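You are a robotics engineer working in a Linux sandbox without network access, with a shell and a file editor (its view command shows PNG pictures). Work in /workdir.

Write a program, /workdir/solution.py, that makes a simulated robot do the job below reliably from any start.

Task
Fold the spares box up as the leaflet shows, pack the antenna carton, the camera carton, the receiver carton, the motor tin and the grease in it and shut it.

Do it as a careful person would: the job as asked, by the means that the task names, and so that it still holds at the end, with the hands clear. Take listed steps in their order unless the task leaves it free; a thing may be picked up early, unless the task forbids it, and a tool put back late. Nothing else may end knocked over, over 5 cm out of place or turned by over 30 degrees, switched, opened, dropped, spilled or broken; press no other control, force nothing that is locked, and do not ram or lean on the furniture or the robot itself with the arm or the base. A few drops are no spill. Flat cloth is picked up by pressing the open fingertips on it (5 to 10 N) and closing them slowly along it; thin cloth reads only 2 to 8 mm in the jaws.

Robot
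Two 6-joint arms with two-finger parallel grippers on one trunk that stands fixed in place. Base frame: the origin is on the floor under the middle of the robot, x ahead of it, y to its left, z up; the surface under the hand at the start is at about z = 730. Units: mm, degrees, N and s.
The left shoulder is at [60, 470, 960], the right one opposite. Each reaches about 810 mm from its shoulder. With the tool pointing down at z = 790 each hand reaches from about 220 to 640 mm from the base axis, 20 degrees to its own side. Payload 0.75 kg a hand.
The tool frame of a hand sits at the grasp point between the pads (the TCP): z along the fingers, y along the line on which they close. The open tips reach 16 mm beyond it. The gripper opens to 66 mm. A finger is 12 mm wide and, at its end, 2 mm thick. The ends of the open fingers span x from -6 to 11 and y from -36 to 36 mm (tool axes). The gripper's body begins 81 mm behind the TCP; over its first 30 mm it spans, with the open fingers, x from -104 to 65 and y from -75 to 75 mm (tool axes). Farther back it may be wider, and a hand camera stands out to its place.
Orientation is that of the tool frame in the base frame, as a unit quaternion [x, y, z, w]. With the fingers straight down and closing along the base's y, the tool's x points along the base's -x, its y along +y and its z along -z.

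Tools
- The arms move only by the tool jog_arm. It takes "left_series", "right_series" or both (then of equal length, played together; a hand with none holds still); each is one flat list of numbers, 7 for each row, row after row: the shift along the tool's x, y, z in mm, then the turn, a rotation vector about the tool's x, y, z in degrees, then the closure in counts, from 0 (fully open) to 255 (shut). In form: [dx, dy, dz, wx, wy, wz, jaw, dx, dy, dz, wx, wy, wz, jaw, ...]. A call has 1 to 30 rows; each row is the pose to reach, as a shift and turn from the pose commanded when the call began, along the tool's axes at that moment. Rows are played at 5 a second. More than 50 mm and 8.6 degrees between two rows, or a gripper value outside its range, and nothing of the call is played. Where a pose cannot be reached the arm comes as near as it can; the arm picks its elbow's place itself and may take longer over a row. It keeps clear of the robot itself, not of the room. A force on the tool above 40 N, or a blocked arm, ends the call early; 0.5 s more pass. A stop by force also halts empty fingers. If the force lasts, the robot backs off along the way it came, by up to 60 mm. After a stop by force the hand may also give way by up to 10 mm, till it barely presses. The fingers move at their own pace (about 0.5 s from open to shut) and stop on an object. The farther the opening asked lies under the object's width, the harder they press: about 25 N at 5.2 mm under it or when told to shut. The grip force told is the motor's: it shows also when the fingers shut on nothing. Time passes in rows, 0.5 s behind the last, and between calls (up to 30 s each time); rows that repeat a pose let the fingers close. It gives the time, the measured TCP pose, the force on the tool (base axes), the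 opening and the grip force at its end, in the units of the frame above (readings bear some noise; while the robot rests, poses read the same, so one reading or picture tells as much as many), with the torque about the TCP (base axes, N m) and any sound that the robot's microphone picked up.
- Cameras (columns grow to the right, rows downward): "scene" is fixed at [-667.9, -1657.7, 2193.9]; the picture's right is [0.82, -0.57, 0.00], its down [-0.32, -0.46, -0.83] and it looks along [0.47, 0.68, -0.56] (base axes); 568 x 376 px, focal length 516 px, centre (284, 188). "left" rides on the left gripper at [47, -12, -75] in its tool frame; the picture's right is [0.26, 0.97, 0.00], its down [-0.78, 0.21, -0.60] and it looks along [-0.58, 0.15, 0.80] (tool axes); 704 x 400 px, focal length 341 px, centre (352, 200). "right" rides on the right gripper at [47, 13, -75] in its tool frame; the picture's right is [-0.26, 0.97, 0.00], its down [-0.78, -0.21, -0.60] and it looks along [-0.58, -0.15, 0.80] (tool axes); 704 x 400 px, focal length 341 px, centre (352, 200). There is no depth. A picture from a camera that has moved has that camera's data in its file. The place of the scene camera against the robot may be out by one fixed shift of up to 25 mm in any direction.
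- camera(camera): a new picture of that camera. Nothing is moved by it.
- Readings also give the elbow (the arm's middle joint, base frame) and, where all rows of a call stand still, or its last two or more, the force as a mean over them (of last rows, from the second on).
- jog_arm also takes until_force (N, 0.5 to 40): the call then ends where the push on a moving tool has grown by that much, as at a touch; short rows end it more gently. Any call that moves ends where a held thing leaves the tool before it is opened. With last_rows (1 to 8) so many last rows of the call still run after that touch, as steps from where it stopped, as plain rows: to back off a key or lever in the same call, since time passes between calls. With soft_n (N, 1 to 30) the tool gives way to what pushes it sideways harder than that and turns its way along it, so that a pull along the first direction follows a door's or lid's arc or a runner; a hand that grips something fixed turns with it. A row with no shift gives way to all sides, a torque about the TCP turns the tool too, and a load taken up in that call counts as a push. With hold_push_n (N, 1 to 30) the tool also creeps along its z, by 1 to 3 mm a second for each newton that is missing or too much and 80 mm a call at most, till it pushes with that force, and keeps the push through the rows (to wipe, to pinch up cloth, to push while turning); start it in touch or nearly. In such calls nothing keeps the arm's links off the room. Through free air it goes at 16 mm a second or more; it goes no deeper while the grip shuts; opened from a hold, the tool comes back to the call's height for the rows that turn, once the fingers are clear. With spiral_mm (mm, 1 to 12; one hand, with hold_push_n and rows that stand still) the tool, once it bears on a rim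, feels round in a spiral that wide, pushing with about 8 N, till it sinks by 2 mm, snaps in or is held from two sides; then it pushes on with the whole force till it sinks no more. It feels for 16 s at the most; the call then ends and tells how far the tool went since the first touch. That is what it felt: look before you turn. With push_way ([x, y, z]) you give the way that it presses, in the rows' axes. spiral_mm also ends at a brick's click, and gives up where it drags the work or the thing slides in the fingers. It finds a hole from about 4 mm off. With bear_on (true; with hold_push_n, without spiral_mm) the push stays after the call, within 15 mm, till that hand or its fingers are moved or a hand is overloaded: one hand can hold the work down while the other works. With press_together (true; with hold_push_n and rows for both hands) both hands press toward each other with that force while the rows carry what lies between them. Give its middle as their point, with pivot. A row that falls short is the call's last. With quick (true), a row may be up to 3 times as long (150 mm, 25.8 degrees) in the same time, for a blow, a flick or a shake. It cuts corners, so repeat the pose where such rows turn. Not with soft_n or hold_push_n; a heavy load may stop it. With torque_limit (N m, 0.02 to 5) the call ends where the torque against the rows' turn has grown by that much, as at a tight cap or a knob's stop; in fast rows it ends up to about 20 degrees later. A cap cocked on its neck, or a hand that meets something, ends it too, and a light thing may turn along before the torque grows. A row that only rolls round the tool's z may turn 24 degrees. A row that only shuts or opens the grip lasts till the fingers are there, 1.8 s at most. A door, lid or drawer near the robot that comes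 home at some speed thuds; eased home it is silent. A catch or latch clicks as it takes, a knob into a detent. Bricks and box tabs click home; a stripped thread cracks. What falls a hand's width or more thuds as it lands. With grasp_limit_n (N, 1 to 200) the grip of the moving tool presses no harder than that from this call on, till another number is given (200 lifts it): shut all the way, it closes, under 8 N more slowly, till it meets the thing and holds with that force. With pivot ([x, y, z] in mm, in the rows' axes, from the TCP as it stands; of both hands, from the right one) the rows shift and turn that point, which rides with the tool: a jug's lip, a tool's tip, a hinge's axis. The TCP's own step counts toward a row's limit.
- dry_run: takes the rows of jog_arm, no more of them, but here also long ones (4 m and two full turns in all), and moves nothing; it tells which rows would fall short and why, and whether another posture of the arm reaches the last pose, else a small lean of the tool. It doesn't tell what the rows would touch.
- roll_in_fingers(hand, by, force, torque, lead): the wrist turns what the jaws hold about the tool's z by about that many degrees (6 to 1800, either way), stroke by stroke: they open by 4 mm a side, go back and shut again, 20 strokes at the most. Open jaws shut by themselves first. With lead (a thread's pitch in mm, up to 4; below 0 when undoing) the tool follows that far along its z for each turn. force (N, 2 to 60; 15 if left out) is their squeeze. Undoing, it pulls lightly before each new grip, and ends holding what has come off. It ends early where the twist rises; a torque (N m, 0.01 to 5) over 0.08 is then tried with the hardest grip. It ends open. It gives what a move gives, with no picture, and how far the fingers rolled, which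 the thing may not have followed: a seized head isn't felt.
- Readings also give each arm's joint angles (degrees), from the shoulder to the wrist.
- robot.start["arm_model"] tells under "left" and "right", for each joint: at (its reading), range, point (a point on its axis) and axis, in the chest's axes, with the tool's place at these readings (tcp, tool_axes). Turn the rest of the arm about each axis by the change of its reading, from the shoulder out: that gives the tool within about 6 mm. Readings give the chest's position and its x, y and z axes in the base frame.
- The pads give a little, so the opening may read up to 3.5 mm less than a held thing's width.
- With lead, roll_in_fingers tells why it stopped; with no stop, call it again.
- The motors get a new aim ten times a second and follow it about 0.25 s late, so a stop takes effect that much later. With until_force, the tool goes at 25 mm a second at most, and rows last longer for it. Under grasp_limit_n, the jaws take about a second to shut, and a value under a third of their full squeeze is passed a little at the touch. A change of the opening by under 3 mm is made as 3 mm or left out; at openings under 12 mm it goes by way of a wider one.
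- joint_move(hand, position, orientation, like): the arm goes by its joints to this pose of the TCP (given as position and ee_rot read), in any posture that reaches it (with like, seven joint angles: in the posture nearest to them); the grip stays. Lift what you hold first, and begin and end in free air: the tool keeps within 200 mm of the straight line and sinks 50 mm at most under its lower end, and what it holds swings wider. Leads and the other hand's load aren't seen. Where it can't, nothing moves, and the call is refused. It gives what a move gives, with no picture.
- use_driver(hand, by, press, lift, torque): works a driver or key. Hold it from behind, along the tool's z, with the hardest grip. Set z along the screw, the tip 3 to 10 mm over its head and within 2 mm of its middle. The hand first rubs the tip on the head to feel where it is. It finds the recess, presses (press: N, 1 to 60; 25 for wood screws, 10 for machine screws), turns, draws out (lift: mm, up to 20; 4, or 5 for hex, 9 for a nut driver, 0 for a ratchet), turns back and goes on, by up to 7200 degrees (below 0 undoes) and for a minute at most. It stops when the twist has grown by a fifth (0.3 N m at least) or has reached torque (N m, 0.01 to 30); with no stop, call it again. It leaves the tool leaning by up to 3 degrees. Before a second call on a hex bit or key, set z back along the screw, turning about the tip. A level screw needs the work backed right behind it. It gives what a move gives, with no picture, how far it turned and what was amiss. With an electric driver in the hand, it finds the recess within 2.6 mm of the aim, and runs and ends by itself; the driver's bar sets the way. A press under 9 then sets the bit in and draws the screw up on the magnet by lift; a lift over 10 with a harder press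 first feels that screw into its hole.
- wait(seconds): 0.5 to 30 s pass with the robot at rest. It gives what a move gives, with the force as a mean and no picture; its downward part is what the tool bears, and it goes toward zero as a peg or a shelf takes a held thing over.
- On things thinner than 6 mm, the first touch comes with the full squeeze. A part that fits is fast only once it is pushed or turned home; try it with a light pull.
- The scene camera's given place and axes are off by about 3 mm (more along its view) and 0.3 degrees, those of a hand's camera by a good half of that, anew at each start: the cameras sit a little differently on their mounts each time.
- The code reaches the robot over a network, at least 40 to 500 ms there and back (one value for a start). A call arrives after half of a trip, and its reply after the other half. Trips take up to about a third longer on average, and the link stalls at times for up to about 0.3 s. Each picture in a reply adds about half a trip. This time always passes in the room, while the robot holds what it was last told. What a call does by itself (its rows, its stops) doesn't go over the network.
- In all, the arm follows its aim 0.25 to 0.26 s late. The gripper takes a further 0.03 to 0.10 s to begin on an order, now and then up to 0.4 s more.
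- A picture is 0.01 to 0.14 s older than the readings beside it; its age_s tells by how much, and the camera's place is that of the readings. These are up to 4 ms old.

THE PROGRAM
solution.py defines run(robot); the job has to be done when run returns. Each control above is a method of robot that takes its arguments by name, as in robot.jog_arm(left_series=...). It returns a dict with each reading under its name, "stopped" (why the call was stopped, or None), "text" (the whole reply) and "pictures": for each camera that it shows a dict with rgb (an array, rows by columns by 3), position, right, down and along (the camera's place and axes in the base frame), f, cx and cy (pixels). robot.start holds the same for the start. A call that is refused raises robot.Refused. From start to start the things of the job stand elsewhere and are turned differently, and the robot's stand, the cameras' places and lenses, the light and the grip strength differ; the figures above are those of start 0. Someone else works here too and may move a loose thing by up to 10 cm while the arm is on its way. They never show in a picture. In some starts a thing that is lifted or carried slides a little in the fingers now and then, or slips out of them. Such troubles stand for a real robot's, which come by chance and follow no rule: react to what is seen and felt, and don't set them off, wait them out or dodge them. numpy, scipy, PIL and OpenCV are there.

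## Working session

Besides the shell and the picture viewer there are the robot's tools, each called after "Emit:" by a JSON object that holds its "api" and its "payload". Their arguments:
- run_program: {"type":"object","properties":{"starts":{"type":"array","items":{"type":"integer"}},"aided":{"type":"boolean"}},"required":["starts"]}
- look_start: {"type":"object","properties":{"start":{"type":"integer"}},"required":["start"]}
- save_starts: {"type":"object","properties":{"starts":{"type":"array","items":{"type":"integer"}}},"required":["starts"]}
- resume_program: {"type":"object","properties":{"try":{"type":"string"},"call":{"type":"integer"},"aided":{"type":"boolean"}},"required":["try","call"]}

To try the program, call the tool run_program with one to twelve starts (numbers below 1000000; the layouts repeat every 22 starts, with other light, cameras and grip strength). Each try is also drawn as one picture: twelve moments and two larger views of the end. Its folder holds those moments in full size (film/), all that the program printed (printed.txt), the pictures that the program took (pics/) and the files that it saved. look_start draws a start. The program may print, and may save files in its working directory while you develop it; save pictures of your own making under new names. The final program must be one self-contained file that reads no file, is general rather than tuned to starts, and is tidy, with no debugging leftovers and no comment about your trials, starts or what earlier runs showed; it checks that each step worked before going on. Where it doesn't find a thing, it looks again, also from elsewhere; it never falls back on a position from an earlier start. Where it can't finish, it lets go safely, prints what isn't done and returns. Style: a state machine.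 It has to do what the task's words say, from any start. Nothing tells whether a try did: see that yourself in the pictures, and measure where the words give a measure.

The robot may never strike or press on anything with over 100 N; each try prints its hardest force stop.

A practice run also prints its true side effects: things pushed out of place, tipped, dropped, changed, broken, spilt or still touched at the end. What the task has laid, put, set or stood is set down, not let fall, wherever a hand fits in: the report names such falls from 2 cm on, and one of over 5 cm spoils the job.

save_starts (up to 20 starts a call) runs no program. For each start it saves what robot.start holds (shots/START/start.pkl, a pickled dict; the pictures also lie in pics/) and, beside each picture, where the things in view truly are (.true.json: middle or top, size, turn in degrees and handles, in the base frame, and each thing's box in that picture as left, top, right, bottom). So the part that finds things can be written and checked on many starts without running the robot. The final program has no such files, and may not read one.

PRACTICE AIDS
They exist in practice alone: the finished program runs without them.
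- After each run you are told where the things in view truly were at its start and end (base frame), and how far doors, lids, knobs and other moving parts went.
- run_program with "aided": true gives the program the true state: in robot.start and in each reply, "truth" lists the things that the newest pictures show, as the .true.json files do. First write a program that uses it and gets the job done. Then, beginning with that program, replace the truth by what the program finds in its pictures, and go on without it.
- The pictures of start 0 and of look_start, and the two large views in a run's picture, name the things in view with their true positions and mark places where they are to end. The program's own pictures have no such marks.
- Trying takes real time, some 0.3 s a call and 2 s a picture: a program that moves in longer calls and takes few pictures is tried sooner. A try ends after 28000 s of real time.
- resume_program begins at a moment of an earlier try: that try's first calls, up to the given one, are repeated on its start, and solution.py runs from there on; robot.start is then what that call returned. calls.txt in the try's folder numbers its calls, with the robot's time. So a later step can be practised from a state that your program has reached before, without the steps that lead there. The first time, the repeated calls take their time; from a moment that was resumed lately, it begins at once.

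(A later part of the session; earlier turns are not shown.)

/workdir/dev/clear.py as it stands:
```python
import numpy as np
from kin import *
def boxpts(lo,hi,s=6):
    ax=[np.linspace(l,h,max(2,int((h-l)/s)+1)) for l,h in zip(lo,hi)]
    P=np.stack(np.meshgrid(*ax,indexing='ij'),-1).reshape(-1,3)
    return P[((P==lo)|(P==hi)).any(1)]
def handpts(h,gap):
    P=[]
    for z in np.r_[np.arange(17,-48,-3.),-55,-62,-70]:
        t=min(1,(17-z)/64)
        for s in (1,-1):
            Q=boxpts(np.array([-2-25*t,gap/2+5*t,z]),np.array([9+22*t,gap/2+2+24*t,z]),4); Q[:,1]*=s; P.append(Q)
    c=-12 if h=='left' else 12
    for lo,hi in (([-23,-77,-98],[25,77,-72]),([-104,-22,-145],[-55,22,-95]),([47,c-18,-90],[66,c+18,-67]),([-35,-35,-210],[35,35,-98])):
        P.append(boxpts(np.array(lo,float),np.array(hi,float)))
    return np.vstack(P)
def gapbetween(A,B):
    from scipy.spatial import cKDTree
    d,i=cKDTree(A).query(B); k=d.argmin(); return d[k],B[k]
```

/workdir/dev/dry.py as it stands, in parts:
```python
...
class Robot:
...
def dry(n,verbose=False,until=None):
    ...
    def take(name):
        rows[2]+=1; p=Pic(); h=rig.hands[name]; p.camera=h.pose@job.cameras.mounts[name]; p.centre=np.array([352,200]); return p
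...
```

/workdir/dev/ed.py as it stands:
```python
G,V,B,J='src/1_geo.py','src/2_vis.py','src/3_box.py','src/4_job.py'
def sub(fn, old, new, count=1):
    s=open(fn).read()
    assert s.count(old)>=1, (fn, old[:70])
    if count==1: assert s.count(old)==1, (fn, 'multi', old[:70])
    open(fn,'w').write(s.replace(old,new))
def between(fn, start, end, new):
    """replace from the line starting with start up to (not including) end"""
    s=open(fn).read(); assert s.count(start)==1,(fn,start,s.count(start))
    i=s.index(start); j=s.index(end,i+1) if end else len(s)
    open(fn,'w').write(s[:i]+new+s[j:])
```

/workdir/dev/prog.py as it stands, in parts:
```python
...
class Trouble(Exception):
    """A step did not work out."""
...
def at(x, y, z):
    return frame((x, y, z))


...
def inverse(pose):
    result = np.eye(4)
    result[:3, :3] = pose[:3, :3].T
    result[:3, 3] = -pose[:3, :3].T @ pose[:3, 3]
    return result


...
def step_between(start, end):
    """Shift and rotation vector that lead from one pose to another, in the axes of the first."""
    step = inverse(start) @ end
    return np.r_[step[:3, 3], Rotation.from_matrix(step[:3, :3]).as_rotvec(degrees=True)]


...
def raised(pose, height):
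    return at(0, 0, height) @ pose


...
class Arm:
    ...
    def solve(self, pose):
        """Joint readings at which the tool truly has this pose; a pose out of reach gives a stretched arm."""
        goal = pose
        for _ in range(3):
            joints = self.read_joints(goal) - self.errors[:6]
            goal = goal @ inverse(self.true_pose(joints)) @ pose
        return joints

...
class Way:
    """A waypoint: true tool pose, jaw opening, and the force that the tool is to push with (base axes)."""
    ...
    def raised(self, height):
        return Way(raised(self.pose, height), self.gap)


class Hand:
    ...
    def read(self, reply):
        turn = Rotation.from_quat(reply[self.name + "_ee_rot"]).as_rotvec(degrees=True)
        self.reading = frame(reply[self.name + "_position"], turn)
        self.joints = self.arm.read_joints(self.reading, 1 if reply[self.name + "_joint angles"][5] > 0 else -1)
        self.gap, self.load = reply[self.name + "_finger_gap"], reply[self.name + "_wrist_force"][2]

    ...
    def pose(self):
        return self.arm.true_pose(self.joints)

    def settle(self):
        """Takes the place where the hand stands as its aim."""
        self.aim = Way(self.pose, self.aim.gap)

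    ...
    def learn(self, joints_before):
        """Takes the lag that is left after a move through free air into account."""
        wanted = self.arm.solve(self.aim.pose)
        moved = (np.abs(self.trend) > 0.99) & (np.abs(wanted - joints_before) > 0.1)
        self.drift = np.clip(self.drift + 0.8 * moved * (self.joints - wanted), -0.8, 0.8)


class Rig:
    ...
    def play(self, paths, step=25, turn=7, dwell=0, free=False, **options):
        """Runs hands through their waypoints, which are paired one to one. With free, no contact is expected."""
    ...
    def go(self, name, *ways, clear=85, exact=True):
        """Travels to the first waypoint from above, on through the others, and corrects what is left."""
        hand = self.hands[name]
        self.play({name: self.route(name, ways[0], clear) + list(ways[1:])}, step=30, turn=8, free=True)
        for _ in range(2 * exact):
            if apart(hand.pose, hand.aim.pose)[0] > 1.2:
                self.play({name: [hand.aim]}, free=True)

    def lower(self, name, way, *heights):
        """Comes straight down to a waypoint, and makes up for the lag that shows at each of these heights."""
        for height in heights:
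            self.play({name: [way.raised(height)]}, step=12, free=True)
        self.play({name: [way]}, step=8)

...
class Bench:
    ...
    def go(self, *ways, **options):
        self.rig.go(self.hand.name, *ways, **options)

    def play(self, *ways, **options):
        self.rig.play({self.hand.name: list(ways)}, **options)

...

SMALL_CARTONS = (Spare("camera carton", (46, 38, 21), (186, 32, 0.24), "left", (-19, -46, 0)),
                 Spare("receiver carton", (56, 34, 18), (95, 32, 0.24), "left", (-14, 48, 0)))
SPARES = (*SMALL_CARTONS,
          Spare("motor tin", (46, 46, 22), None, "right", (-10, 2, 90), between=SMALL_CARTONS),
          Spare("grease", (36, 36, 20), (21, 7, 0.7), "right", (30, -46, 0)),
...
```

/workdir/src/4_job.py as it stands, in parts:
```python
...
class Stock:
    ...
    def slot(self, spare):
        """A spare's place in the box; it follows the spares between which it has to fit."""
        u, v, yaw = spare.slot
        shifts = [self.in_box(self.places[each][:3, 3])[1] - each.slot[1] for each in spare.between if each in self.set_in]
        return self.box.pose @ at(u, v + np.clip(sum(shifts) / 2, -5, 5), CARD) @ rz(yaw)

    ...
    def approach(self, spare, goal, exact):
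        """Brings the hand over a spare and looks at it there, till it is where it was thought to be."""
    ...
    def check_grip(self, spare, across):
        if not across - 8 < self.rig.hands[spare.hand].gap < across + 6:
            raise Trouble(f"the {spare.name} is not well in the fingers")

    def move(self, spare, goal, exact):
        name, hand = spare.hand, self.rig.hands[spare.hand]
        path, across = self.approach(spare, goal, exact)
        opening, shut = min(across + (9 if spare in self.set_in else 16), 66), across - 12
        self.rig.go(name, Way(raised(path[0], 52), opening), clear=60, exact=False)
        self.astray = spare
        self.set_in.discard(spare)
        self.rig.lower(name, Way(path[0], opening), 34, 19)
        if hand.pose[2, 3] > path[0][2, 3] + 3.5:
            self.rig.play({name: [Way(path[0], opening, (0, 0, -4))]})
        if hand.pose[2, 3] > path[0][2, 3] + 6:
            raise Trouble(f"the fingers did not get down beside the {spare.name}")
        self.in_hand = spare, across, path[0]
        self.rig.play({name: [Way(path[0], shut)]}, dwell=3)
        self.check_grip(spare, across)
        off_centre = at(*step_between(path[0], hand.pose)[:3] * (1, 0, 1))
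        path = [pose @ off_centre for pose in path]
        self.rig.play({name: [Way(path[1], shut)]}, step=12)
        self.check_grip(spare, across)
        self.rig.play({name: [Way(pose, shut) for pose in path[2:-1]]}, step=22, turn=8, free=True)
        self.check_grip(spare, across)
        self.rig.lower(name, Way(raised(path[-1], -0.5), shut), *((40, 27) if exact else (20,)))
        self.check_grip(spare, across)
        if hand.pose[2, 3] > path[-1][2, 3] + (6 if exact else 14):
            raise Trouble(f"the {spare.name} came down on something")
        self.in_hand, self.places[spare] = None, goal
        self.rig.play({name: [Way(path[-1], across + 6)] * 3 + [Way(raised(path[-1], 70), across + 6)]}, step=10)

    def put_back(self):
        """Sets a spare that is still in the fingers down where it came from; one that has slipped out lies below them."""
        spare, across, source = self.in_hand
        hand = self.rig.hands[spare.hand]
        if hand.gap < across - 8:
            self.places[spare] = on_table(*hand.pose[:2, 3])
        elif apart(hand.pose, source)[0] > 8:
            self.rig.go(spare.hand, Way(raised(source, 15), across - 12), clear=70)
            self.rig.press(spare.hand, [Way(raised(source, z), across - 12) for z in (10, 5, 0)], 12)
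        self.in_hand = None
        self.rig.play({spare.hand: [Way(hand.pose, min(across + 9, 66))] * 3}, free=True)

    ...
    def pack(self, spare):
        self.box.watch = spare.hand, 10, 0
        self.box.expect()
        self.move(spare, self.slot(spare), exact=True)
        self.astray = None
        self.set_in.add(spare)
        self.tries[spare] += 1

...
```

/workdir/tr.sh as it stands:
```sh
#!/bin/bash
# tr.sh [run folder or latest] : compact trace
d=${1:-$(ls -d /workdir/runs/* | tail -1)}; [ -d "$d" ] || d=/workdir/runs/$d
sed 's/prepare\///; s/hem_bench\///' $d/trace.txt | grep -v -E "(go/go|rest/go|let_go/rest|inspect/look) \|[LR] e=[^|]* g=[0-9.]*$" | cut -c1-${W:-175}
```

```bash
cd /workdir && ls runs | tail -30 && W=220 ./tr.sh 059_start8 | awk '/== PACK 0/,0' | head -120; cat dev/harness.py
```

```text
052_start6
053_start0
053_start11
053_start17
053_start19
053_start3
053_start8
054_start0
054_start19
054_start8
055_start0
056_start0
057_start0
058_start13
058_start19
058_start3
058_start8
059_start1
059_start13
059_start19
059_start2
059_start3
059_start4
059_start5
059_start8
060_start5
061_start5
062_start5
063_start5
064_start5
== PACK 0 at call 541
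#545 1210s bring/carry/go |R e=[3.3 1.9 1.3] F=[-0 -1 3] g=35.9
#546 1211s bring/carry/go |R e=[-0.1 0.8 -2.4] F=[13 11 -3] g=35.9
#547 1212s bring/carry/go |R e=[-1.2 0.7 -2.4] F=[5 5 -5] g=35.9
#548 1215s bring/carry |R e=[2.8 1.8 8.6] F=[-1 -1 5] g=1.9 box=[471 8 732]@180
#549 1220s bring/carry |R e=[3.0 0.4 8.7] F=[-3 -8 2] g=1.9 box=[329 -22 732]@90/1
#550 1223s bring/carry |R e=[-0.7 -1.6 3.6] F=[0 -0 -4] g=30.0 BW=-0
  #553 fit trust=0.995 0.1s err=[0.5 2.0 -0.5] LFE:83/90 RFE:84/90 LBE:98/92 WT:92/86 IW:89/93 LW:96/100
#554 1236s move/approach/go |L e=[3.7 0.5 0.7] F=[-0 -0 2] g=65.9
  #555 camera carton [441 439 730] err=[4.5 1.9] 0
#556 1238s pack/move/go |L e=[1.2 -0.1 -1.1] F=[1 0 4] g=53.7
#557 1240s pack/move/lower |L e=[-0.8 0.3 -0.2] F=[2 -0 3] g=53.7
#558 1241s pack/move/lower |L e=[-0.1 1.0 0.9] F=[1 0 3] g=53.7
#559 1242s pack/move/lower |L e=[-3.5 -0.6 -0.4] F=[2 -0 3] g=53.7
#560 1244s pack/move |L e=[-3.1 -0.4 -0.9] F=[2 1 7] g=37.0 camera=[429 442 740]@-121
#561 1246s pack/move |L e=[-1.0 1.5 -1.2] F=[1 -0 -5] g=37.0 camera=[430 443 783]@-121
#562 1251s pack/move |L e=[-2.2 1.5 -0.6] F=[-7 10 1] g=37.0 camera=[373 -39 797]@-89
#563 1252s pack/move/lower |L e=[1.0 -0.8 1.3] F=[-6 12 2] g=37.0 camera=[376 -42 784]@-90
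#564 1254s pack/move/lower |L e=[-0.9 2.2 -2.2] F=[1 -2 1] g=37.0 camera=[374 -39 767]@-89
#565 1255s pack/move/lower |L e=[-0.9 2.5 1.2] F=[-6 10 6] g=37.0 box=[330 -24 731]@90 camera=[374 -38 744]@-89/1
#566 1258s pack/move |L e=[2.1 1.5 -4.9] F=[-0 -2 -5] g=44.0 box=[332 -24 732]@90
== PACK 1 at call 566
  #568 fit trust=0.973 0.1s err=[-0.3 -0.6 -0.3] LFE:84/90 RFE:85/90 LBE:98/92 WT:92/86 IW:89/93 LW:97/100
  #568 camera carton [381 -43 733] err=[1.1 -0.2] 0
#569 1267s move/approach/go |L e=[3.3 0.8 3.3] F=[1 -2 3] g=64.0
  #570 camera carton [380 -43 733] err=[0.2 -0.4] -1
#571 1274s pack/move/go |L e=[-1.1 0.4 0.6] F=[-0 1 2] g=48.9
#572 1275s pack/move/go |L e=[-1.2 -0.4 0.8] F=[-8 12 0] g=45.9
#573 1276s pack/move/lower |L e=[-1.4 0.0 -0.6] F=[2 -2 3] g=45.9
#574 1278s pack/move/lower |L e=[1.5 0.3 4.1] F=[-5 8 4] g=45.9
#575 1279s pack/move/lower |L e=[0.6 0.6 4.4] F=[2 -3 2] g=45.9
#576 1280s pack/move |L e=[-1.8 4.0 -7.0] F=[-6 8 4] g=45.9 camera=[376 -38 743]@-89
#577 1282s pack/move |L e=[-1.1 3.5 -5.2] F=[-5 9 0] g=37.0 camera=[373 -39 745]@-89
#578 1283s pack/move |L e=[-1.4 0.9 -4.5] F=[6 -8 -5] g=37.0 camera=[374 -37 796]@-89
#579 1286s pack/move |L e=[-0.5 -0.1 2.3] F=[-8 12 0] g=37.0 camera=[377 -43 802]@-89/1
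#580 1287s pack/move/lower |L e=[-0.9 0.7 -0.6] F=[1 -2 1] g=37.0 camera=[377 -43 784]@-90/1
#581 1288s pack/move/lower |L e=[0.5 -1.6 3.3] F=[-6 9 2] g=37.0 camera=[378 -45 775]@-90/1
#582 1290s pack/move/lower |L e=[-1.3 1.6 -1.1] F=[-3 3 3] g=37.0 camera=[376 -42 744]@-90/1
#583 1292s pack/move |L e=[-0.9 1.7 -4.8] F=[1 -3 -5] g=44.0 box=[337 -26 732]@91 camera=[377 -43 743]@-88
== PACK 2 at call 583
  #585 fit trust=0.972 0.1s err=[0.4 0.2 -1.1] LFE:84/90 RFE:85/90 LBE:98/92 WT:92/86 IW:89/93 LW:97/100
  #585 camera carton [383 -47 733] err=[0.6 -0.2] 0
#586 1302s move/approach/go |L e=[-5.3 4.2 2.9] F=[1 -1 3] g=64.0
  #587 receiver carton [359 401 730] err=[3.3 1.8] 0
#588 1304s pack/move/go |L e=[-0.2 0.4 0.3] F=[-4 -0 2] g=49.7
#589 1305s pack/move/lower |L e=[-1.4 -0.0 0.8] F=[1 -1 3] g=49.7
#590 1307s pack/move/lower |L e=[-0.8 -0.7 1.5] F=[1 0 3] g=49.7
#591 1308s pack/move/lower |L e=[-1.3 -0.9 0.3] F=[-2 -1 3] g=49.7
#592 1310s pack/move |L e=[-0.0 -1.6 0.0] F=[-1 0 3] g=32.1
#593 1311s pack/move |L e=[3.8 -2.4 1.4] F=[-0 -0 -6] g=32.1 receiver=[354 400 785]@-136/1
#594 1317s pack/move |L e=[-1.7 -1.6 -1.9] F=[-5 12 1] g=32.1 receiver=[288 -42 792]@-90/2
#595 1318s pack/move/lower |L e=[-0.1 0.2 -0.4] F=[0 -0 3] g=32.1 receiver=[289 -40 778]@-89/1
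#596 1320s pack/move/lower |L e=[0.8 0.0 1.8] F=[-2 5 3] g=32.1 receiver=[290 -40 767]@-90/1
#597 1321s pack/move/lower |L e=[0.3 0.6 4.0] F=[-4 8 9] g=32.1 receiver=[290 -40 742]@-89/1
#598 1324s pack/move |L e=[-0.4 1.5 -4.0] F=[0 -1 -5] g=40.2 box=[335 -26 731]@90 receiver=[288 -40 742]@-90
== PACK 3 at call 598
  #600 fit trust=0.951 0.1s err=[-0.3 -0.1 -0.4] LFE:82/90 RFE:85/90 LBE:98/92 WT:92/86 IW:89/93 LW:95/100
  #600 camera carton [381 -48 733] err=[0.2 -0.6] 0
  #600 receiver carton [294 -43 733] err=[0.6 0.9] 0
#602 1335s move/approach/go |R e=[-3.5 -1.4 -3.2] F=[-4 -1 2] g=65.9
  #603 motor tin [456 -311 730] err=[-3.4 -2.1] 0
#604 1338s pack/move/go |R e=[0.5 3.3 1.1] F=[-7 -2 2] g=61.8
#605 1339s pack/move/lower |R e=[0.8 1.3 1.4] F=[1 1 2] g=61.8
#606 1340s pack/move/lower |R e=[-0.2 -0.5 1.2] F=[-0 1 3] g=61.8
#607 1342s pack/move/lower |R e=[1.9 0.3 1.5] F=[1 1 3] g=61.8
#608 1343s pack/move |R e=[2.2 0.4 0.9] F=[2 1 6] g=44.6
#609 1345s pack/move |R e=[1.5 0.2 -0.8] F=[-1 -0 -5] g=44.6 motor=[456 -304 784]@-40
#610 1349s pack/move |R e=[1.6 0.7 2.8] F=[-7 -8 -1] g=44.6 motor=[335 -35 800]@-41
#611 1350s pack/move/lower |R e=[4.9 -0.1 3.4] F=[1 2 2] g=44.6 motor=[338 -36 785]@-41
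#612 1351s pack/move/lower |R e=[0.8 -0.4 -0.1] F=[-1 -1 2] g=44.6 motor=[334 -37 769]@-40/1
#613 1353s pack/move/lower |R e=[-1.7 4.5 9.3] F=[-5 -5 16] g=44.3 motor=[333 -32 753]@-47/28
PRINT Trouble while trying to pack the spares: the motor tin came down on something
#614 1357s let_go/put_back/go |R e=[-0.7 1.1 -3.2] F=[2 1 2] g=44.3 box=[342 -40 731]@92 camera=[383 -56 743]@-87 receiver=[295 -55 742]@-88 motor=[453 -303 753]@-47/28
#615 1358s let_go/put_back/go |R e=[1.1 0.7 -0.7] F=[-0 -1 -4] g=44.3 motor=[455 -304 756]@-47/27
#616 1359s let_go/put_back/go |R e=[3.3 2.4 1.4] F=[8 3 -5] g=44.3 motor=[457 -302 758]@-47/28
#617 1360s let_go/put_back/press |R e=[1.4 1.9 2.2] F=[2 1 3] g=44.3 motor=[456 -303 754]@-47/28
#618 1361s let_go/put_back/press |R e=[1.2 1.8 3.9] F=[0 0 6] g=44.3 motor=[455 -303 750]@-46/28
#619 1362s let_go/put_back/press |R e=[2.7 1.9 8.0] F=[1 0 10] g=44.3 motor=[457 -303 750]@-46/25
#620 1364s let_go/put_back |R e=[-2.4 0.1 -3.6] F=[5 1 -3] g=55.4 motor=[451 -303 741]@-42
#621 1366s let_go |R e=[-1.0 2.1 4.1] F=[-1 -1 -4] g=55.4
== PACK 4 at call 622
  #624 fit trust=0.961 0.1s err=[-0.8 0.1 -0.9] LFE:82/90 RFE:85/90 LBE:98/92 WT:90/86 IW:89/93 LW:95/100
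#625 1377s locate/peer/look |R e=[3.6 -1.0 5.9] F=[2 1 2] g=64.3
  #626 motor tin [454 -309 730] err=[-1.5 -1.8] 0
== PACK 5 at call 626
#628 1384s bring/carry/go |R e=[-2.8 1.0 2.4] F=[1 1 2] g=35.1
#629 1385s bring/carry/go |R e=[3.9 -1.9 1.1] F=[-4 -8 1] g=35.1
#630 1386s bring/carry/go |R e=[1.6 0.3 0.1] F=[-0 -0 3] g=35.1
#631 1389s bring/carry |R e=[-0.8 1.7 1.0] F=[1 1 5] g=1.9
#632 1391s bring/carry |R e=[1.1 0.5 1.3] F=[-4 -8 2] g=1.9 box=[327 -26 732]@90 camera=[368 -43 744]@-89 receiver=[280 -39 742]@-90
#633 1394s bring/carry |R e=[-1.3 0.2 -1.2] F=[-1 -0 -4] g=30.0
  #636 fit trust=0.946 0.1s err=[0.8 0.1 -0.6] LFE:82/90 RFE:84/90 LBE:98/92 WT:90/86 IW:89/93 LW:96/100
  #636 camera carton [374 -48 733] err=[0.7 -0.5] 0
  #636 receiver carton [286 -42 733] err=[0.4 0.8] 0
#638 1409s move/approach/go |R e=[-2.5 -2.4 -2.5] F=[-3 -1 2] g=65.6
  #639 motor tin [453 -309 730] err=[-3.6 -1.7] 0
#640 1412s pack/move/go |R e=[3.2 5.1 2.4] F=[-6 -3 2] g=61.6
#641 1413s pack/move/lower |R e=[-0.9 2.0 0.1] F=[2 1 3] g=61.6
#642 1415s pack/move/lower |R e=[-1.2 -0.7 0.5] F=[-0 0 2] g=61.6
#643 1416s pack/move/lower |R e=[-0.8 -0.8 0.9] F=[1 1 2] g=61.6
#644 1418s pack/move |R e=[-0.4 -1.3 0.5] F=[1 1 4] g=44.3
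#645 1419s pack/move |R e=[1.7 -1.7 0.0] F=[1 0 -4] g=44.3 motor=[453 -303 785]@-43
#646 1424s pack/move |R e=[1.2 -0.9 3.8] F=[-5 -9 -0] g=44.3 motor=[327 -37 801]@-44/1
#647 1425s pack/move/lower |R e=[3.2 2.1 4.4] F=[-5 -9 1] g=44.3 motor=[330 -34 786]@-43/1
#648 1426s pack/move/lower |R e=[2.8 0.0 2.5] F=[2 2 2] g=44.3 motor=[329 -36 772]@-43
#649 1428s pack/move/lower |R e=[1.3 2.7 9.3] F=[-4 -3 14] g=44.3 box=[329 -25 731]@90 camera=[370 -42 743]@-89 receiver=[282 -38 742]@-90 motor=[329 -33 754]@-49/30
PRINT Trouble while trying to pack the spares: the motor tin came down on something
#650 1432s let_go/put_back/go |R e=[1.1 -1.6 -2.0] F=[2 1 2] g=44.3 motor=[455 -303 753]@-48/25
#651 1433s let_go/put_back/go |R e=[-2.0 1.4 -1.9] F=[7 3 -6] g=44.3 motor=[452 -301 753]@-47/25
#652 1434s let_go/put_back/go |R e=[-1.7 0.8 -1.0] F=[4 2 -5] g=44.3
#653 1435s let_go/put_back/press |R e=[0.6 1.9 3.1] F=[2 1 2] g=44.3 motor=[454 -300 753]@-48/26
#654 1436s let_go/put_back/press |R e=[0.3 1.4 4.8] F=[-1 -1 9] g=44.3 motor=[454 -300 750]@-47/26
#655 1437s let_go/put_back/press |R e=[2.7 1.7 7.8] F=[-2 -2 12] g=44.3 motor=[456 -300 748]@-46/20
#656 1438s let_go/put_back |R e=[-2.1 0.5 -3.9] F=[2 0 -2] g=55.4 motor=[451 -300 741]@-33
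#657 1440s let_go |R e=[0.7 2.5 1.9] F=[-0 -0 -5] g=55.4
== PACK 6 at call 658
  #660 fit trust=0.959 0.1s err=[-0.6 0.7 -0.8] LFE:82/90 RFE:83/90 LBE:98/92 IW:89/93 LW:96/100
#661 1451s locate/peer/look |R e=[4.3 -2.0 4.7] F=[1 -1 2] g=64.3
  #662 motor tin [454 -306 730] err=[-2.0 -2.5] 0
== PACK 7 at call 662
import sys,os,glob,pickle,time,traceback,io,numpy as np,cv2,enum
from collections import Counter
SHORT={'left side':'LS','right side':'RS','left front ear':'LFE','right front ear':'RFE','left back ear':'LBE','right back ear':'RBE','front wall':'FW','wall top':'WT','inner wall':'IW','back wall':'BW','lid':'LID','lid flap':'FLAP','left lid wing':'LW','right lid wing':'RW'}
MINE={'lid flap':'flap','left lid wing':'left wing','right lid wing':'right wing'}
def fmt(v,n=0): return '['+' '.join(f'{x:.{n}f}' for x in np.ravel(v))+']'
def run(robot,G,until=None,patch=None,pics=True,visits=None,troubles=None):
    out=open('trace.txt','w',buffering=1); T={}; seen={}; S=dict(n=0,t=0,last=robot.start); summary=[]; shots=[]; J=[]
    def log(*a): print(*a,file=out)
    def note(r):
        for t in r.get('truth') or []: T[t['name']]=t
        if 'left_position' in r: S['last']=r; S['t']=r.get('t',S['t'])
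    def changes():
        o=''
        for k,t in T.items():
            n=k[11:]
            if n in SHORT:
                if abs(t['now']-seen.get(n,0))>0.9: o+=f' {SHORT[n]}={t["now"]:.0f}'; seen[n]=t['now']
            elif k=='spares box' or k in [s.name for s in G['SPARES']]:
                v=np.array([*t['centre'],t['yaw'],t.get('tilt',0)])
                if k not in seen or np.abs(v-seen[k]).max()>1.5:
                    if k in seen: o+=f' {k.split()[-1] if k=="spares box" else k.split()[0]}={fmt(t["centre"])}@{t["yaw"]+90*(k=="spares box"):.0f}'+(f'/{t["tilt"]}' if t.get('tilt') else '')
                    seen[k]=v
        return o
    def where():
        f=sys._getframe(); names=[]
        while f:
            if f.f_globals is G and f.f_code.co_name not in('run','step','play','send','call','<genexpr>','<lambda>'): names.append(f.f_code.co_name); 
            f=f.f_back
        return '/'.join(names[::-1][1:][-3:] or names)
    note(robot.start); changes()
    if patch: exec(open(patch).read(),G)
    if visits: G['Job'].VISITS=visits
    if troubles: G['Job'].TROUBLES=troubles
    job=G['Job'](robot) if 'left' in (robot.start.get('pictures') or {}) and robot.start.get('t',0)<0.01 else None
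    classes={k:v for k,v in G.items() if isinstance(v,type) and getattr(v,'__module__',None)==G['__name__']}
    class Pk(pickle.Pickler):
        def persistent_id(s,o):
            if o is robot: return ('robot',)
            if isinstance(o,enum.Enum): return ('enum',type(o).__name__,o.name)
            if isinstance(o,type) and classes.get(o.__name__) is o: return ('class',o.__name__)
            if type(o).__name__=='Spare': return ('spare',o.name)
            if callable(o) and getattr(o,'hook',0): return ('none',)
    class Up(pickle.Unpickler):
        def persistent_load(s,p):
            return {'robot':lambda:robot,'enum':lambda:G[p[1]][p[2]],'class':lambda:G[p[1]],'spare':lambda:[x for x in G['SPARES'] if x.name==p[1]][0],'none':lambda:None}[p[0]]()
    def key(r): return (round(r.get('t',-1),1),*np.round(r['left_position'],0),*np.round(r['right_position'],0))
    ck=[]
    if job is None:
        for fn in sorted(glob.glob('/workdir/runs/*/ckpt.pkl'),reverse=True):
            try: c=[c for c in pickle.load(open(fn,'rb')) if np.abs(np.subtract(c['key'],key(robot.start))).max()<1.1]
            except Exception: continue
            if c: c=c[-1]; job=Up(io.BytesIO(c['job'])).load(); S['n']=c['n']; T.update({**c['T'],**T}); changes(); log('resumed',fn,c['n']); break
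        else: print('no checkpoint',key(robot.start)); return
        job.visits.clear(); job.troubles.clear()
        for hand in job.rig.hands.values(): hand.__dict__.setdefault('load',0); hand.__dict__.setdefault('sent_is_known',False)
        st=job.stock; st.__dict__.setdefault('misses',0)
        if not hasattr(st,'set_in'):
            st.places={s:st.places[s.name] for s in G['SPARES'] if s.name in st.places}; st.astray=None; st.set_in=set(); st.tries=Counter(); job.box.picture=None
    def call(self,control,**a):
        try: r=call0(self,control,**a)
        except G['Trouble'] as e: log('REFUSED',e); raise
        S['n']+=1; note(r); S['cam']=control=='camera'
        if control=='camera': S['shot']=r['pictures'][a['camera']]; return r
        o=f"#{S['n']} {S['t']:.0f}s {where()}"
        for h,hand in self.hands.items():
            if h+'_series' in a or a.get('hand')==h:
                o+=f" |{h[0].upper()} e={fmt(hand.pose[:3,3]-hand.aim.pose[:3,3],1)} F={fmt(r[h+'_wrist_force'])} g={r[h+'_finger_gap']:.1f}"
                J.append((S['n'],h,hand.arm.read_joints(hand.sent),hand.joints.copy(),hand.trend.copy(),hand.drift.copy(),float(np.linalg.norm(hand.aim.force)),where(),hand.arm.solve(hand.aim.pose),bool(r.get('stopped'))))
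        if r.get('heard'): o+=' HEARD '+r['heard']
        if r.get('stopped'): o+=' STOPPED '+r['stopped'][:80]
        o+=''.join(' !!'+k[:90] for k in r if 'out of reach' in k or 'short' in k)
        log(o+changes()); return r
    call0=G['Rig'].call; G['Rig'].call=call
    def take(self,name):
        p=take0(self,name); S['pic']=p
        if pics:
            fn=os.path.abspath(f"im_{S['n']:03d}.png"); cv2.imwrite(fn,S['shot']['rgb'][...,::-1])
            shots.append(dict(n=S['n'],name=name,file=fn,camera=p.camera,lens=(p.focal,p.centre,p.shape),white=p.white,free=np.packbits(p.free),T=dict(T),pose=job.box.pose,guesses=list(job.box.guesses),moved=job.box.moved,where=where(),joints=self.rig.hands[name].joints,mount=self.mounts[name]))
        return p
    take0=G['Cameras'].take; G['Cameras'].take=take
    def truebox():
        t=T['spares box']; return G['on_table'](*t['centre'][:2],t['yaw']+90)
    def measure(*a):
        t0=time.process_time(); f=measure0(*a); o=f"  #{S['n']} fit trust={f.trust:.3f} {time.process_time()-t0:.1f}s"
        if 'spares box' in T:
            d=G['step_between'](truebox(),f.pose); e=f.pose[:2,3]-truebox()[:2,3]; o+=f" err={fmt([*(e-S.get('off',0)),d[5]],1)}"
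            if f.trust>0.94: S['off']=e
            for k,s in SHORT.items():
                tr=T.get('spares box '+k,{}).get('now',np.nan); e=f.angles[MINE.get(k,k)]
                if abs(tr-e)>2.5 or MINE.get(k,k) in a[3]: o+=f' {s}:{e:.0f}/{tr:.0f}'
        else: o+=' '+fmt([*f.pose[:2,3],G['yaw_of'](f.pose)])+''.join(f' {s}:{f.angles[MINE.get(k,k)]:.0f}' for k,s in SHORT.items() if MINE.get(k,k) in a[3])
        log(o); return f
    measure0=G['measure']; G['measure']=measure
    def calibrate(arms,s,box):
        t0=time.process_time(); r=cal0(arms,s,box)
        if 'spares box' in T: S['off']=r[0][:2,3]-truebox()[:2,3]
        log(f"  #{S['n']} calib {s[-1].name} misfit={r[1]:.0f} info={s[-1].information[0,0]:.0f} {time.process_time()-t0:.1f}s"+(f" err={fmt(G['step_between'](truebox(),r[0])[[0,1,5]],1)}" if 'spares box' in T else '')); return r
    cal0=G['calibrate']; G['calibrate']=calibrate
    def spot(self,pic,spare):
        p=spot0(self,pic,spare); t=T.get(spare.name)
        if p is None:
            if 'survey' not in where(): log(f"  #{S['n']} {spare.name} NOT SEEN")
        else: log(f"  #{S['n']} {spare.name} {fmt(p[:3,3])}"+(f" err={fmt(p[:2,3]-t['centre'][:2]-S.get('off',0),1)} {0 if spare.round else (G['yaw_of'](p)-t['yaw']+90)%180-90:.0f}" if t else ''))
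        return p
    spot0=G['Stock'].spot; G['Stock'].spot=spot
    def pr(*a): s=' '.join(map(str,a)); log('PRINT',s); summary.append(f"#{S['n']} {s[:150]}")
    G['print']=pr; G['log']=log; G['TRUTH']=T
    class Stop(Exception): pass
    def step(self):
        if until and self.state.name==until: raise Stop
        if not S.get('cam'):
            pass
        b=io.BytesIO(); Pk(b).dump(self); 
        log(f"== {self.state.name} {self.visits[self.state]} at call {S['n']}")
        step0(self)
    def prepared(self,*a,**k):
        return prep0(self,*a,**k)
    step0=G['Job'].step
    def step(self):
        b=io.BytesIO(); Pk(b).dump(self); ck.append(dict(key=key(S['last']),n=S['n'],job=b.getvalue(),T=dict(T)))
        pickle.dump(ck,open('ckpt.pkl','wb')); pickle.dump(shots,open('shots.pkl','wb'))
        log(f"== {self.state.name} {self.visits[self.state]} at call {S['n']}")
        if until and self.state.name==until: raise Stop
        step0(self)
    G['Job'].step=step
    try: job.run()
    except (Stop,SystemExit): pass
    except Exception: s=traceback.format_exc(); log(s); summary.append(s[-700:])
    finally:
        pickle.dump(J,open('joints.pkl','wb'))
        pickle.dump(shots,open('shots.pkl','wb'))
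        summary.append(f"{job.state.name} t={S['t']:.0f} "+' '.join(f'{k.name[:3]}{v}' for k,v in job.visits.items()))
        log('END',summary[-1]); print('\n'.join(summary[-7:]))
```

```bash
cd /workdir && cat dev/dry.py; cat dryall.sh; cat build.sh; cat tr.sh
```

```text
import sys,json,pickle,time,numpy as np,cv2
sys.path.insert(0,'/workdir/dev')
import prog as P
from prog import *
from clear import handpts
from scipy.spatial import cKDTree
from functools import lru_cache
@lru_cache(None)
def hp(h,g): return handpts(h,g)[::3]
def armpts(hand):
    ch=hand.arm.links(hand.joints,hand.arm.errors); e,w=ch[2][:3,3],ch[4][:3,3]
    return np.array([e+(w-e)*t for t in np.linspace(0,1,15)])
def things(n):
    T={}
    for c in ('left','right','scene'):
        for t in json.load(open(f'/workdir/shots/{n}/pics/000_{c}.true.json'))['things']: T[t['name']]=t
    return T
import os; SLIP=os.environ.get('SLIP')
class Robot:
    class Refused(Exception): pass
def dry(n,verbose=False,until=None):
    T=things(n); robot=Robot(); robot.start=pickle.load(open(f'/workdir/shots/{n}/start.pkl','rb'))
    job=Job(robot); rig=job.rig; box=job.box; stock=job.stock
    true_box=on_table(*T['spares box']['centre'][:2],T['spares box']['yaw']+90)
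    true={s.name:on_table(*T[s.name]['centre'][:2],T[s.name]['yaw']) for s in SPARES if s.name in T}
    worst={}; rows=[0,0,0]
    def where():
        f=sys._getframe(); names=[]
        while f: 
            if f.f_code.co_filename.endswith('prog.py') and f.f_code.co_name not in('run','step','play','send','<genexpr>','<lambda>'): names.append(f.f_code.co_name)
            f=f.f_back
        return '/'.join(names[::-1][:4])
    def note(kind,val,lim,w):
        if val<lim and val<worst.get((kind,w),1e9): worst[(kind,w)]=val
    def check(w,moving):
        pts={h:apply(rig.hands[h].pose,hp(h,int(rig.hands[h].gap/4)*4)) for h in SIGN}
        if np.linalg.norm(rig.hands['left'].pose[:3,3]-rig.hands['right'].pose[:3,3])<420:
            note('hh',cKDTree(pts['left']).query(pts['right'],distance_upper_bound=30)[0].min(),16,w)
            for h in SIGN: note('arm',cKDTree(armpts(rig.hands[h])).query(pts[OTHER[h]])[0].min()-35,16,w)
        for h in moving:
            p=pts[h]; body=p[np.linalg.norm(p-rig.hands[h].pose[:3,3],axis=1)>45]
            note('table',body[:,2].min()-730,10,w)
            note('plate',np.max([p[:,0]-170,p[:,2]-833],0).min(),8,w)
            note('margin',rig.hands[h].arm.margin(rig.hands[h].joints),6,w)
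            low=p[p[:,2]<760]
            for s in SPARES:
                if s.name in true and len(low) and not ('take' in w or 'move' in w or 'shut' in w):
                    q=np.abs(apply(inverse(true[s.name]),low)-(0,0,s.size[2]/2))-np.array(s.size)/2
                    note('item',q.max(1).min(),8,w)
            for k,t in T.items():
                if 'tray' in k and 'centre' in t and len(low):
                    q=np.abs(apply(inverse(frame(t['centre'],(0,0,t['yaw']))),low))-np.array(t['size'])/2
                    note('tray',q.max(1).min(),8,w)
    def commands(self,start,ways):
        j=self.arm.solve(start.pose); out=[]
        for way in ways:
            j2=self.arm.solve(way.pose)
            if self.arm.margin(j2)<0.5: raise Trouble(f'{self.name} cannot reach {way.pose[:3,3].round()} {j2.round()} in {where()}')
            note('jump',-np.abs(j2-j).max(),-30,where())
            j=j2; out.append((j,way.gap))
        return out
    Hand.commands=commands
    def send(hands,rs,options):
        w=where(); rows[0]+=len(rs); rows[1]+=1+(len(rs)-1)//30
        for r in rs:
            for hand,(j,g) in zip(hands,r):
                hand.load=0; hand.joints=j; hand.gap=max(g,6 if 'flatten' in w else 2)
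                if stock.in_hand and stock.in_hand[0].hand==hand.name: hand.gap=stock.in_hand[1]-1
            check(w,[h.name for h in hands])
        if 'lock_hem' in w: rig.heard='click'
    rig.send=send
    def swing(name,pose):
        h=rig.hands[name]; h.joints=h.arm.solve(pose); h.settle()
    rig.swing=swing
    class Pic: pass
    def take(name):
        rows[2]+=1; p=Pic(); h=rig.hands[name]; p.camera=h.pose@job.cameras.mounts[name]; p.centre=np.array([352,200]); return p
    job.cameras.take=take
    P.search=lambda *a: true_box
    P.align=lambda *a: Fit(true_box,{},None,200,1.0)
    P.calibrate=lambda arms,s,pose: (true_box,0)
    P.measure=lambda pic,pose,guesses,moved: Measured(1.0,pose,guesses[0],pic)
    def spot(pic,spare):
        q=apply(inverse(pic.camera),true[spare.name][:3,3]); return true[spare.name] if q[2]>0 and abs(q[0]/q[2])<0.95 and abs(q[1]/q[2])<0.53 else None
    stock.spot=spot
    def bare(pics,centre,half,cell):
        st=np.arange(-half,half+1)*cell; x,y=np.meshgrid(centre[0]+st,centre[1]+st,indexing='ij'); ok=(x>260)&(x<720)&(np.abs(y)<560)
        pts=np.stack([x,y,x*0+730],-1)
        for k,t in T.items():
            if 'centre' in t and 'size' in t and 'spares box' not in k:
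                q=np.abs(apply(inverse(on_table(*t['centre'][:2],t['yaw'])),pts))[...,:2]-np.array(t['size'][:2])/2
                ok&=q.max(-1)>8
        ok&=~((x<450)&(y<-275)&(y>-450)); ok&=~(x>610)|(y<-200)
        return ok.astype(np.uint8)
    P.bare_table=bare
    move0=stock.move; locate0=stock.locate; pend=[]
    def move(spare,goal,exact):
        pend.append((spare,goal,exact)); move0(spare,goal,exact); true[spare.name]=last['end']
    plan0=stock.plan; last={}
    def plan(spare,goal,exact):
        t=time.time(); r=plan0(spare,goal,exact); last['end']=r[0][-1]@inverse(r[0][0])@stock.places[spare]; last['t']=time.time()-t; last['r']=r; return r
    def locate(spare):
        if pend and stock.places.get(spare) is pend[-1][1]:
            g=last['r'][0]
            if verbose: print(f'   {spare.name:16}',true[spare.name][:2,3].round(),'->',last['end'][:2,3].round(),'tool z',g[0][:3,2].round(2),'yaw',round(yaw_of(g[0]@DOWN)),round(yaw_of(g[-1]@DOWN)),f"{last['t']:.1f}s")
            true[spare.name]=last['end']
        locate0(spare)
    stock.move,stock.locate,stock.plan=move,locate,plan
    while job.state not in (State.DONE,until) and sum(job.troubles.values())<3 and max(job.visits.values(),default=0)<18:
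        job.step()
        if job.state is State.SHUT and not job.visits[State.SHUT] and SLIP:
            for s in SPARES:
                keep=true[s.name]; t0=time.time()
                try: stock.park(s)
                except Trouble as e: print('PARK',n,s.name,e)
                note('parktime',-(time.time()-t0),-8,s.name)
                true[s.name]=stock.places[s]=keep
    print(n,job.state.name,dict((k.name,v) for k,v in job.visits.items()) if verbose else job.visits[State.CLEAR],'rows,calls,pics',rows,'time',round(rows[0]*0.2+rows[1]*1.0+rows[2]*1))
    for (k,w),v in worst.items(): print(f'    {k} {v:.0f} {w}')
if __name__=='__main__':
    for n in sys.argv[1:]: dry(int(n),len(sys.argv)==2)
cd /workdir; cat src/1_geo.py src/2_vis.py src/3_box.py src/4_job.py > dev/prog.py; python dev/dry.py 0 1 2 3 4 5 6 7 8 9 10 > /tmp/d1.txt 2>&1 & python dev/dry.py 11 12 13 14 15 16 17 18 19 20 21 > /tmp/d2.txt 2>&1; wait
cat /tmp/d1.txt /tmp/d2.txt | grep -v '^    ' | cut -c1-150 | uniq | awk '/DONE/{printf "%s:%s/%s ",$1,$3,$NF; next}{print}'; echo; cat /tmp/d1.txt /tmp/d2.txt | grep '^    ' | awk '{k=$1" "$3; n[k]++; if(!(k in m)||$2<m[k])m[k]=$2} END{for(k in n)print k,m[k],"x"n[k]}' | sort
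#!/bin/bash
# usage: build.sh final | build.sh dev ['python dict of harness options']
cd /workdir
cat src/1_geo.py src/2_vis.py src/3_box.py src/4_job.py > dev/prog.py
cp dev/prog.py solution.py
if [ "$1" = dev ]; then
cat >> solution.py <<EOT


import sys; sys.path.insert(0,'/workdir/dev')
import harness
def run(robot):
    harness.run(robot, globals(), **${2:-{\}})
EOT
fi
python -m pyflakes dev/prog.py 2>/dev/null; python -c "import ast;ast.parse(open('solution.py').read())"; wc -l dev/prog.py
#!/bin/bash
# tr.sh [run folder or latest] : compact trace
d=${1:-$(ls -d /workdir/runs/* | tail -1)}; [ -d "$d" ] || d=/workdir/runs/$d
sed 's/prepare\///; s/hem_bench\///' $d/trace.txt | grep -v -E "(go/go|rest/go|let_go/rest|inspect/look) \|[LR] e=[^|]* g=[0-9.]*$" | cut -c1-${W:-175}
```

```bash
cd /workdir && cat > /tmp/e.py <<'EOF'
import sys; sys.path.insert(0,'/workdir/dev')
from ed import *
between(J,'    def move(self, spare, goal, exact):','    def put_back(self):','''    def take(self, spare, source, across):
        """Comes down beside a spare and grips it."""
        name, hand = spare.hand, self.rig.hands[spare.hand]
        opening = min(across + (9 if spare in self.set_in else 16), 66)
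        self.rig.go(name, Way(raised(source, 52), opening), clear=60, exact=False)
        self.astray = spare
        self.set_in.discard(spare)
        self.rig.lower(name, Way(source, opening), 34, 19)
        if hand.pose[2, 3] > source[2, 3] + 3.5:
            self.rig.play({name: [Way(source, opening, (0, 0, -4))]})
        if hand.pose[2, 3] > source[2, 3] + 6:
            raise Trouble(f"the fingers did not get down beside the {spare.name}")
        self.in_hand = spare, across, source
        self.rig.play({name: [Way(source, across - 12)]}, dwell=3)
        self.check_grip(spare, across)

    def move(self, spare, goal, exact, run_up=0):
        """Carries a spare to a goal. With a run-up it comes down so far towards the lid and is slid in from there."""
        def arrive(pose, *heights):
            self.rig.lower(name, Way(pose, shut), *heights)
            self.check_grip(spare, across)
            if hand.pose[2, 3] > pose[2, 3] + (6.5 if exact else 14):
                raise Trouble(f"the {spare.name} came down on something")

        name, hand, back = spare.hand, self.rig.hands[spare.hand], at(*self.box.pose[:3, 0] * run_up)
        path, across = self.approach(spare, back @ goal, exact)
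        self.take(spare, path[0], across)
        off_centre = at(*step_between(path[0], hand.pose)[:3] * (1, 0, 1))
        path, shut = [pose @ off_centre for pose in path], across - 12
        self.rig.play({name: [Way(path[1], shut)]}, step=12)
        self.check_grip(spare, across)
        self.rig.play({name: [Way(pose, shut) for pose in path[2:-1]]}, step=22, turn=8, free=True)
        self.check_grip(spare, across)
        end = raised(inverse(back) @ path[-1], -0.5)
        if run_up:
            arrive(raised(path[-1], 5), 35, 20)
            self.rig.play({name: [Way(raised(end, 5), shut)]}, step=6)
            arrive(end)
        else:
            arrive(end, *((40, 27) if exact else (20,)))
        self.in_hand, self.places[spare] = None, goal
        self.rig.play({name: [Way(end, across + 5)] * 3 + [Way(raised(end, 70), across + 5)]}, step=10)

''')
sub(J,'''        self.move(spare, self.slot(spare), exact=True)
''','''        wedged = spare.between and self.set_in <= {spare, *spare.between}
        self.move(spare, self.slot(spare), exact=True, run_up=38 if wedged else 0)
''')
sub(V,'"left", (-19, -46, 0))','"left", (-19, -45, 0))')
sub(V,'"left", (-14, 48, 0))','"left", (-14, 47, 0))')
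sub(V,'(-10, 2, 90), between','(-8, 2, 90), between')
sub(G,'self.drift + 0.8 * moved','self.drift + 0.65 * moved')
EOF
python /tmp/e.py && python - <<'EOF'
import re
s=open('/workdir/dev/dry.py').read()
s=s.replace("""    def move(spare,goal,exact):
        pend.append((spare,goal,exact)); move0(spare,goal,exact); true[spare.name]=last['end']""","""    def move(spare,goal,exact,run_up=0):
        pend.append((spare,goal,exact)); move0(spare,goal,exact,run_up); true[spare.name]=goal if exact else last['end']""")
s=s.replace("h=rig.hands[name]; h.joints=h.arm.solve(pose); h.settle()","h=rig.hands[name]; h.joints=h.arm.solve(pose); h.settle(); h.sent_is_known=True")
open('/workdir/dev/dry.py','w').write(s)
EOF
./build.sh dev "dict(visits=14,troubles=4)" && time ./dryall.sh
```

```text
1790 dev/prog.py
0:4/1255 1:5/1274 2:5/1278 3:3/1223 4:5/1275 5:3/1228 6:5/1281 7:4/1237 8:6/1300 9:4/1249 10:4/1239 11:5/1267 12:5/1277 13:6/1301 14:5/1277 15:5/1287 16:4/1245 17:5/1276 18:5/1274 19:4/1252 20:4/1249 21:5/1278 
hh ears/ear 11 x22
hh ears/flatten_back_ear 12 x22
hh hem/lock_hem/insist/insist 9 x22
hh wings/wing/pry/go 16 x1
hh wings/wing/sweep/press 14 x22
margin calibrate/calibrate/look 3 x1
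margin clear/park/move 5 x5
margin clear/park/move/arrive 5 x2
margin clear/park/move/take 4 x6
margin pack/pack/move/take 6 x1
plate ears/ear 7 x22
table shut/shut/go/go 7 x22
real	2m48.351s
user	5m21.172s
sys	0m0.392s
```

```bash
cd /workdir && cp -r src src_065
```

```text
(no output)
```

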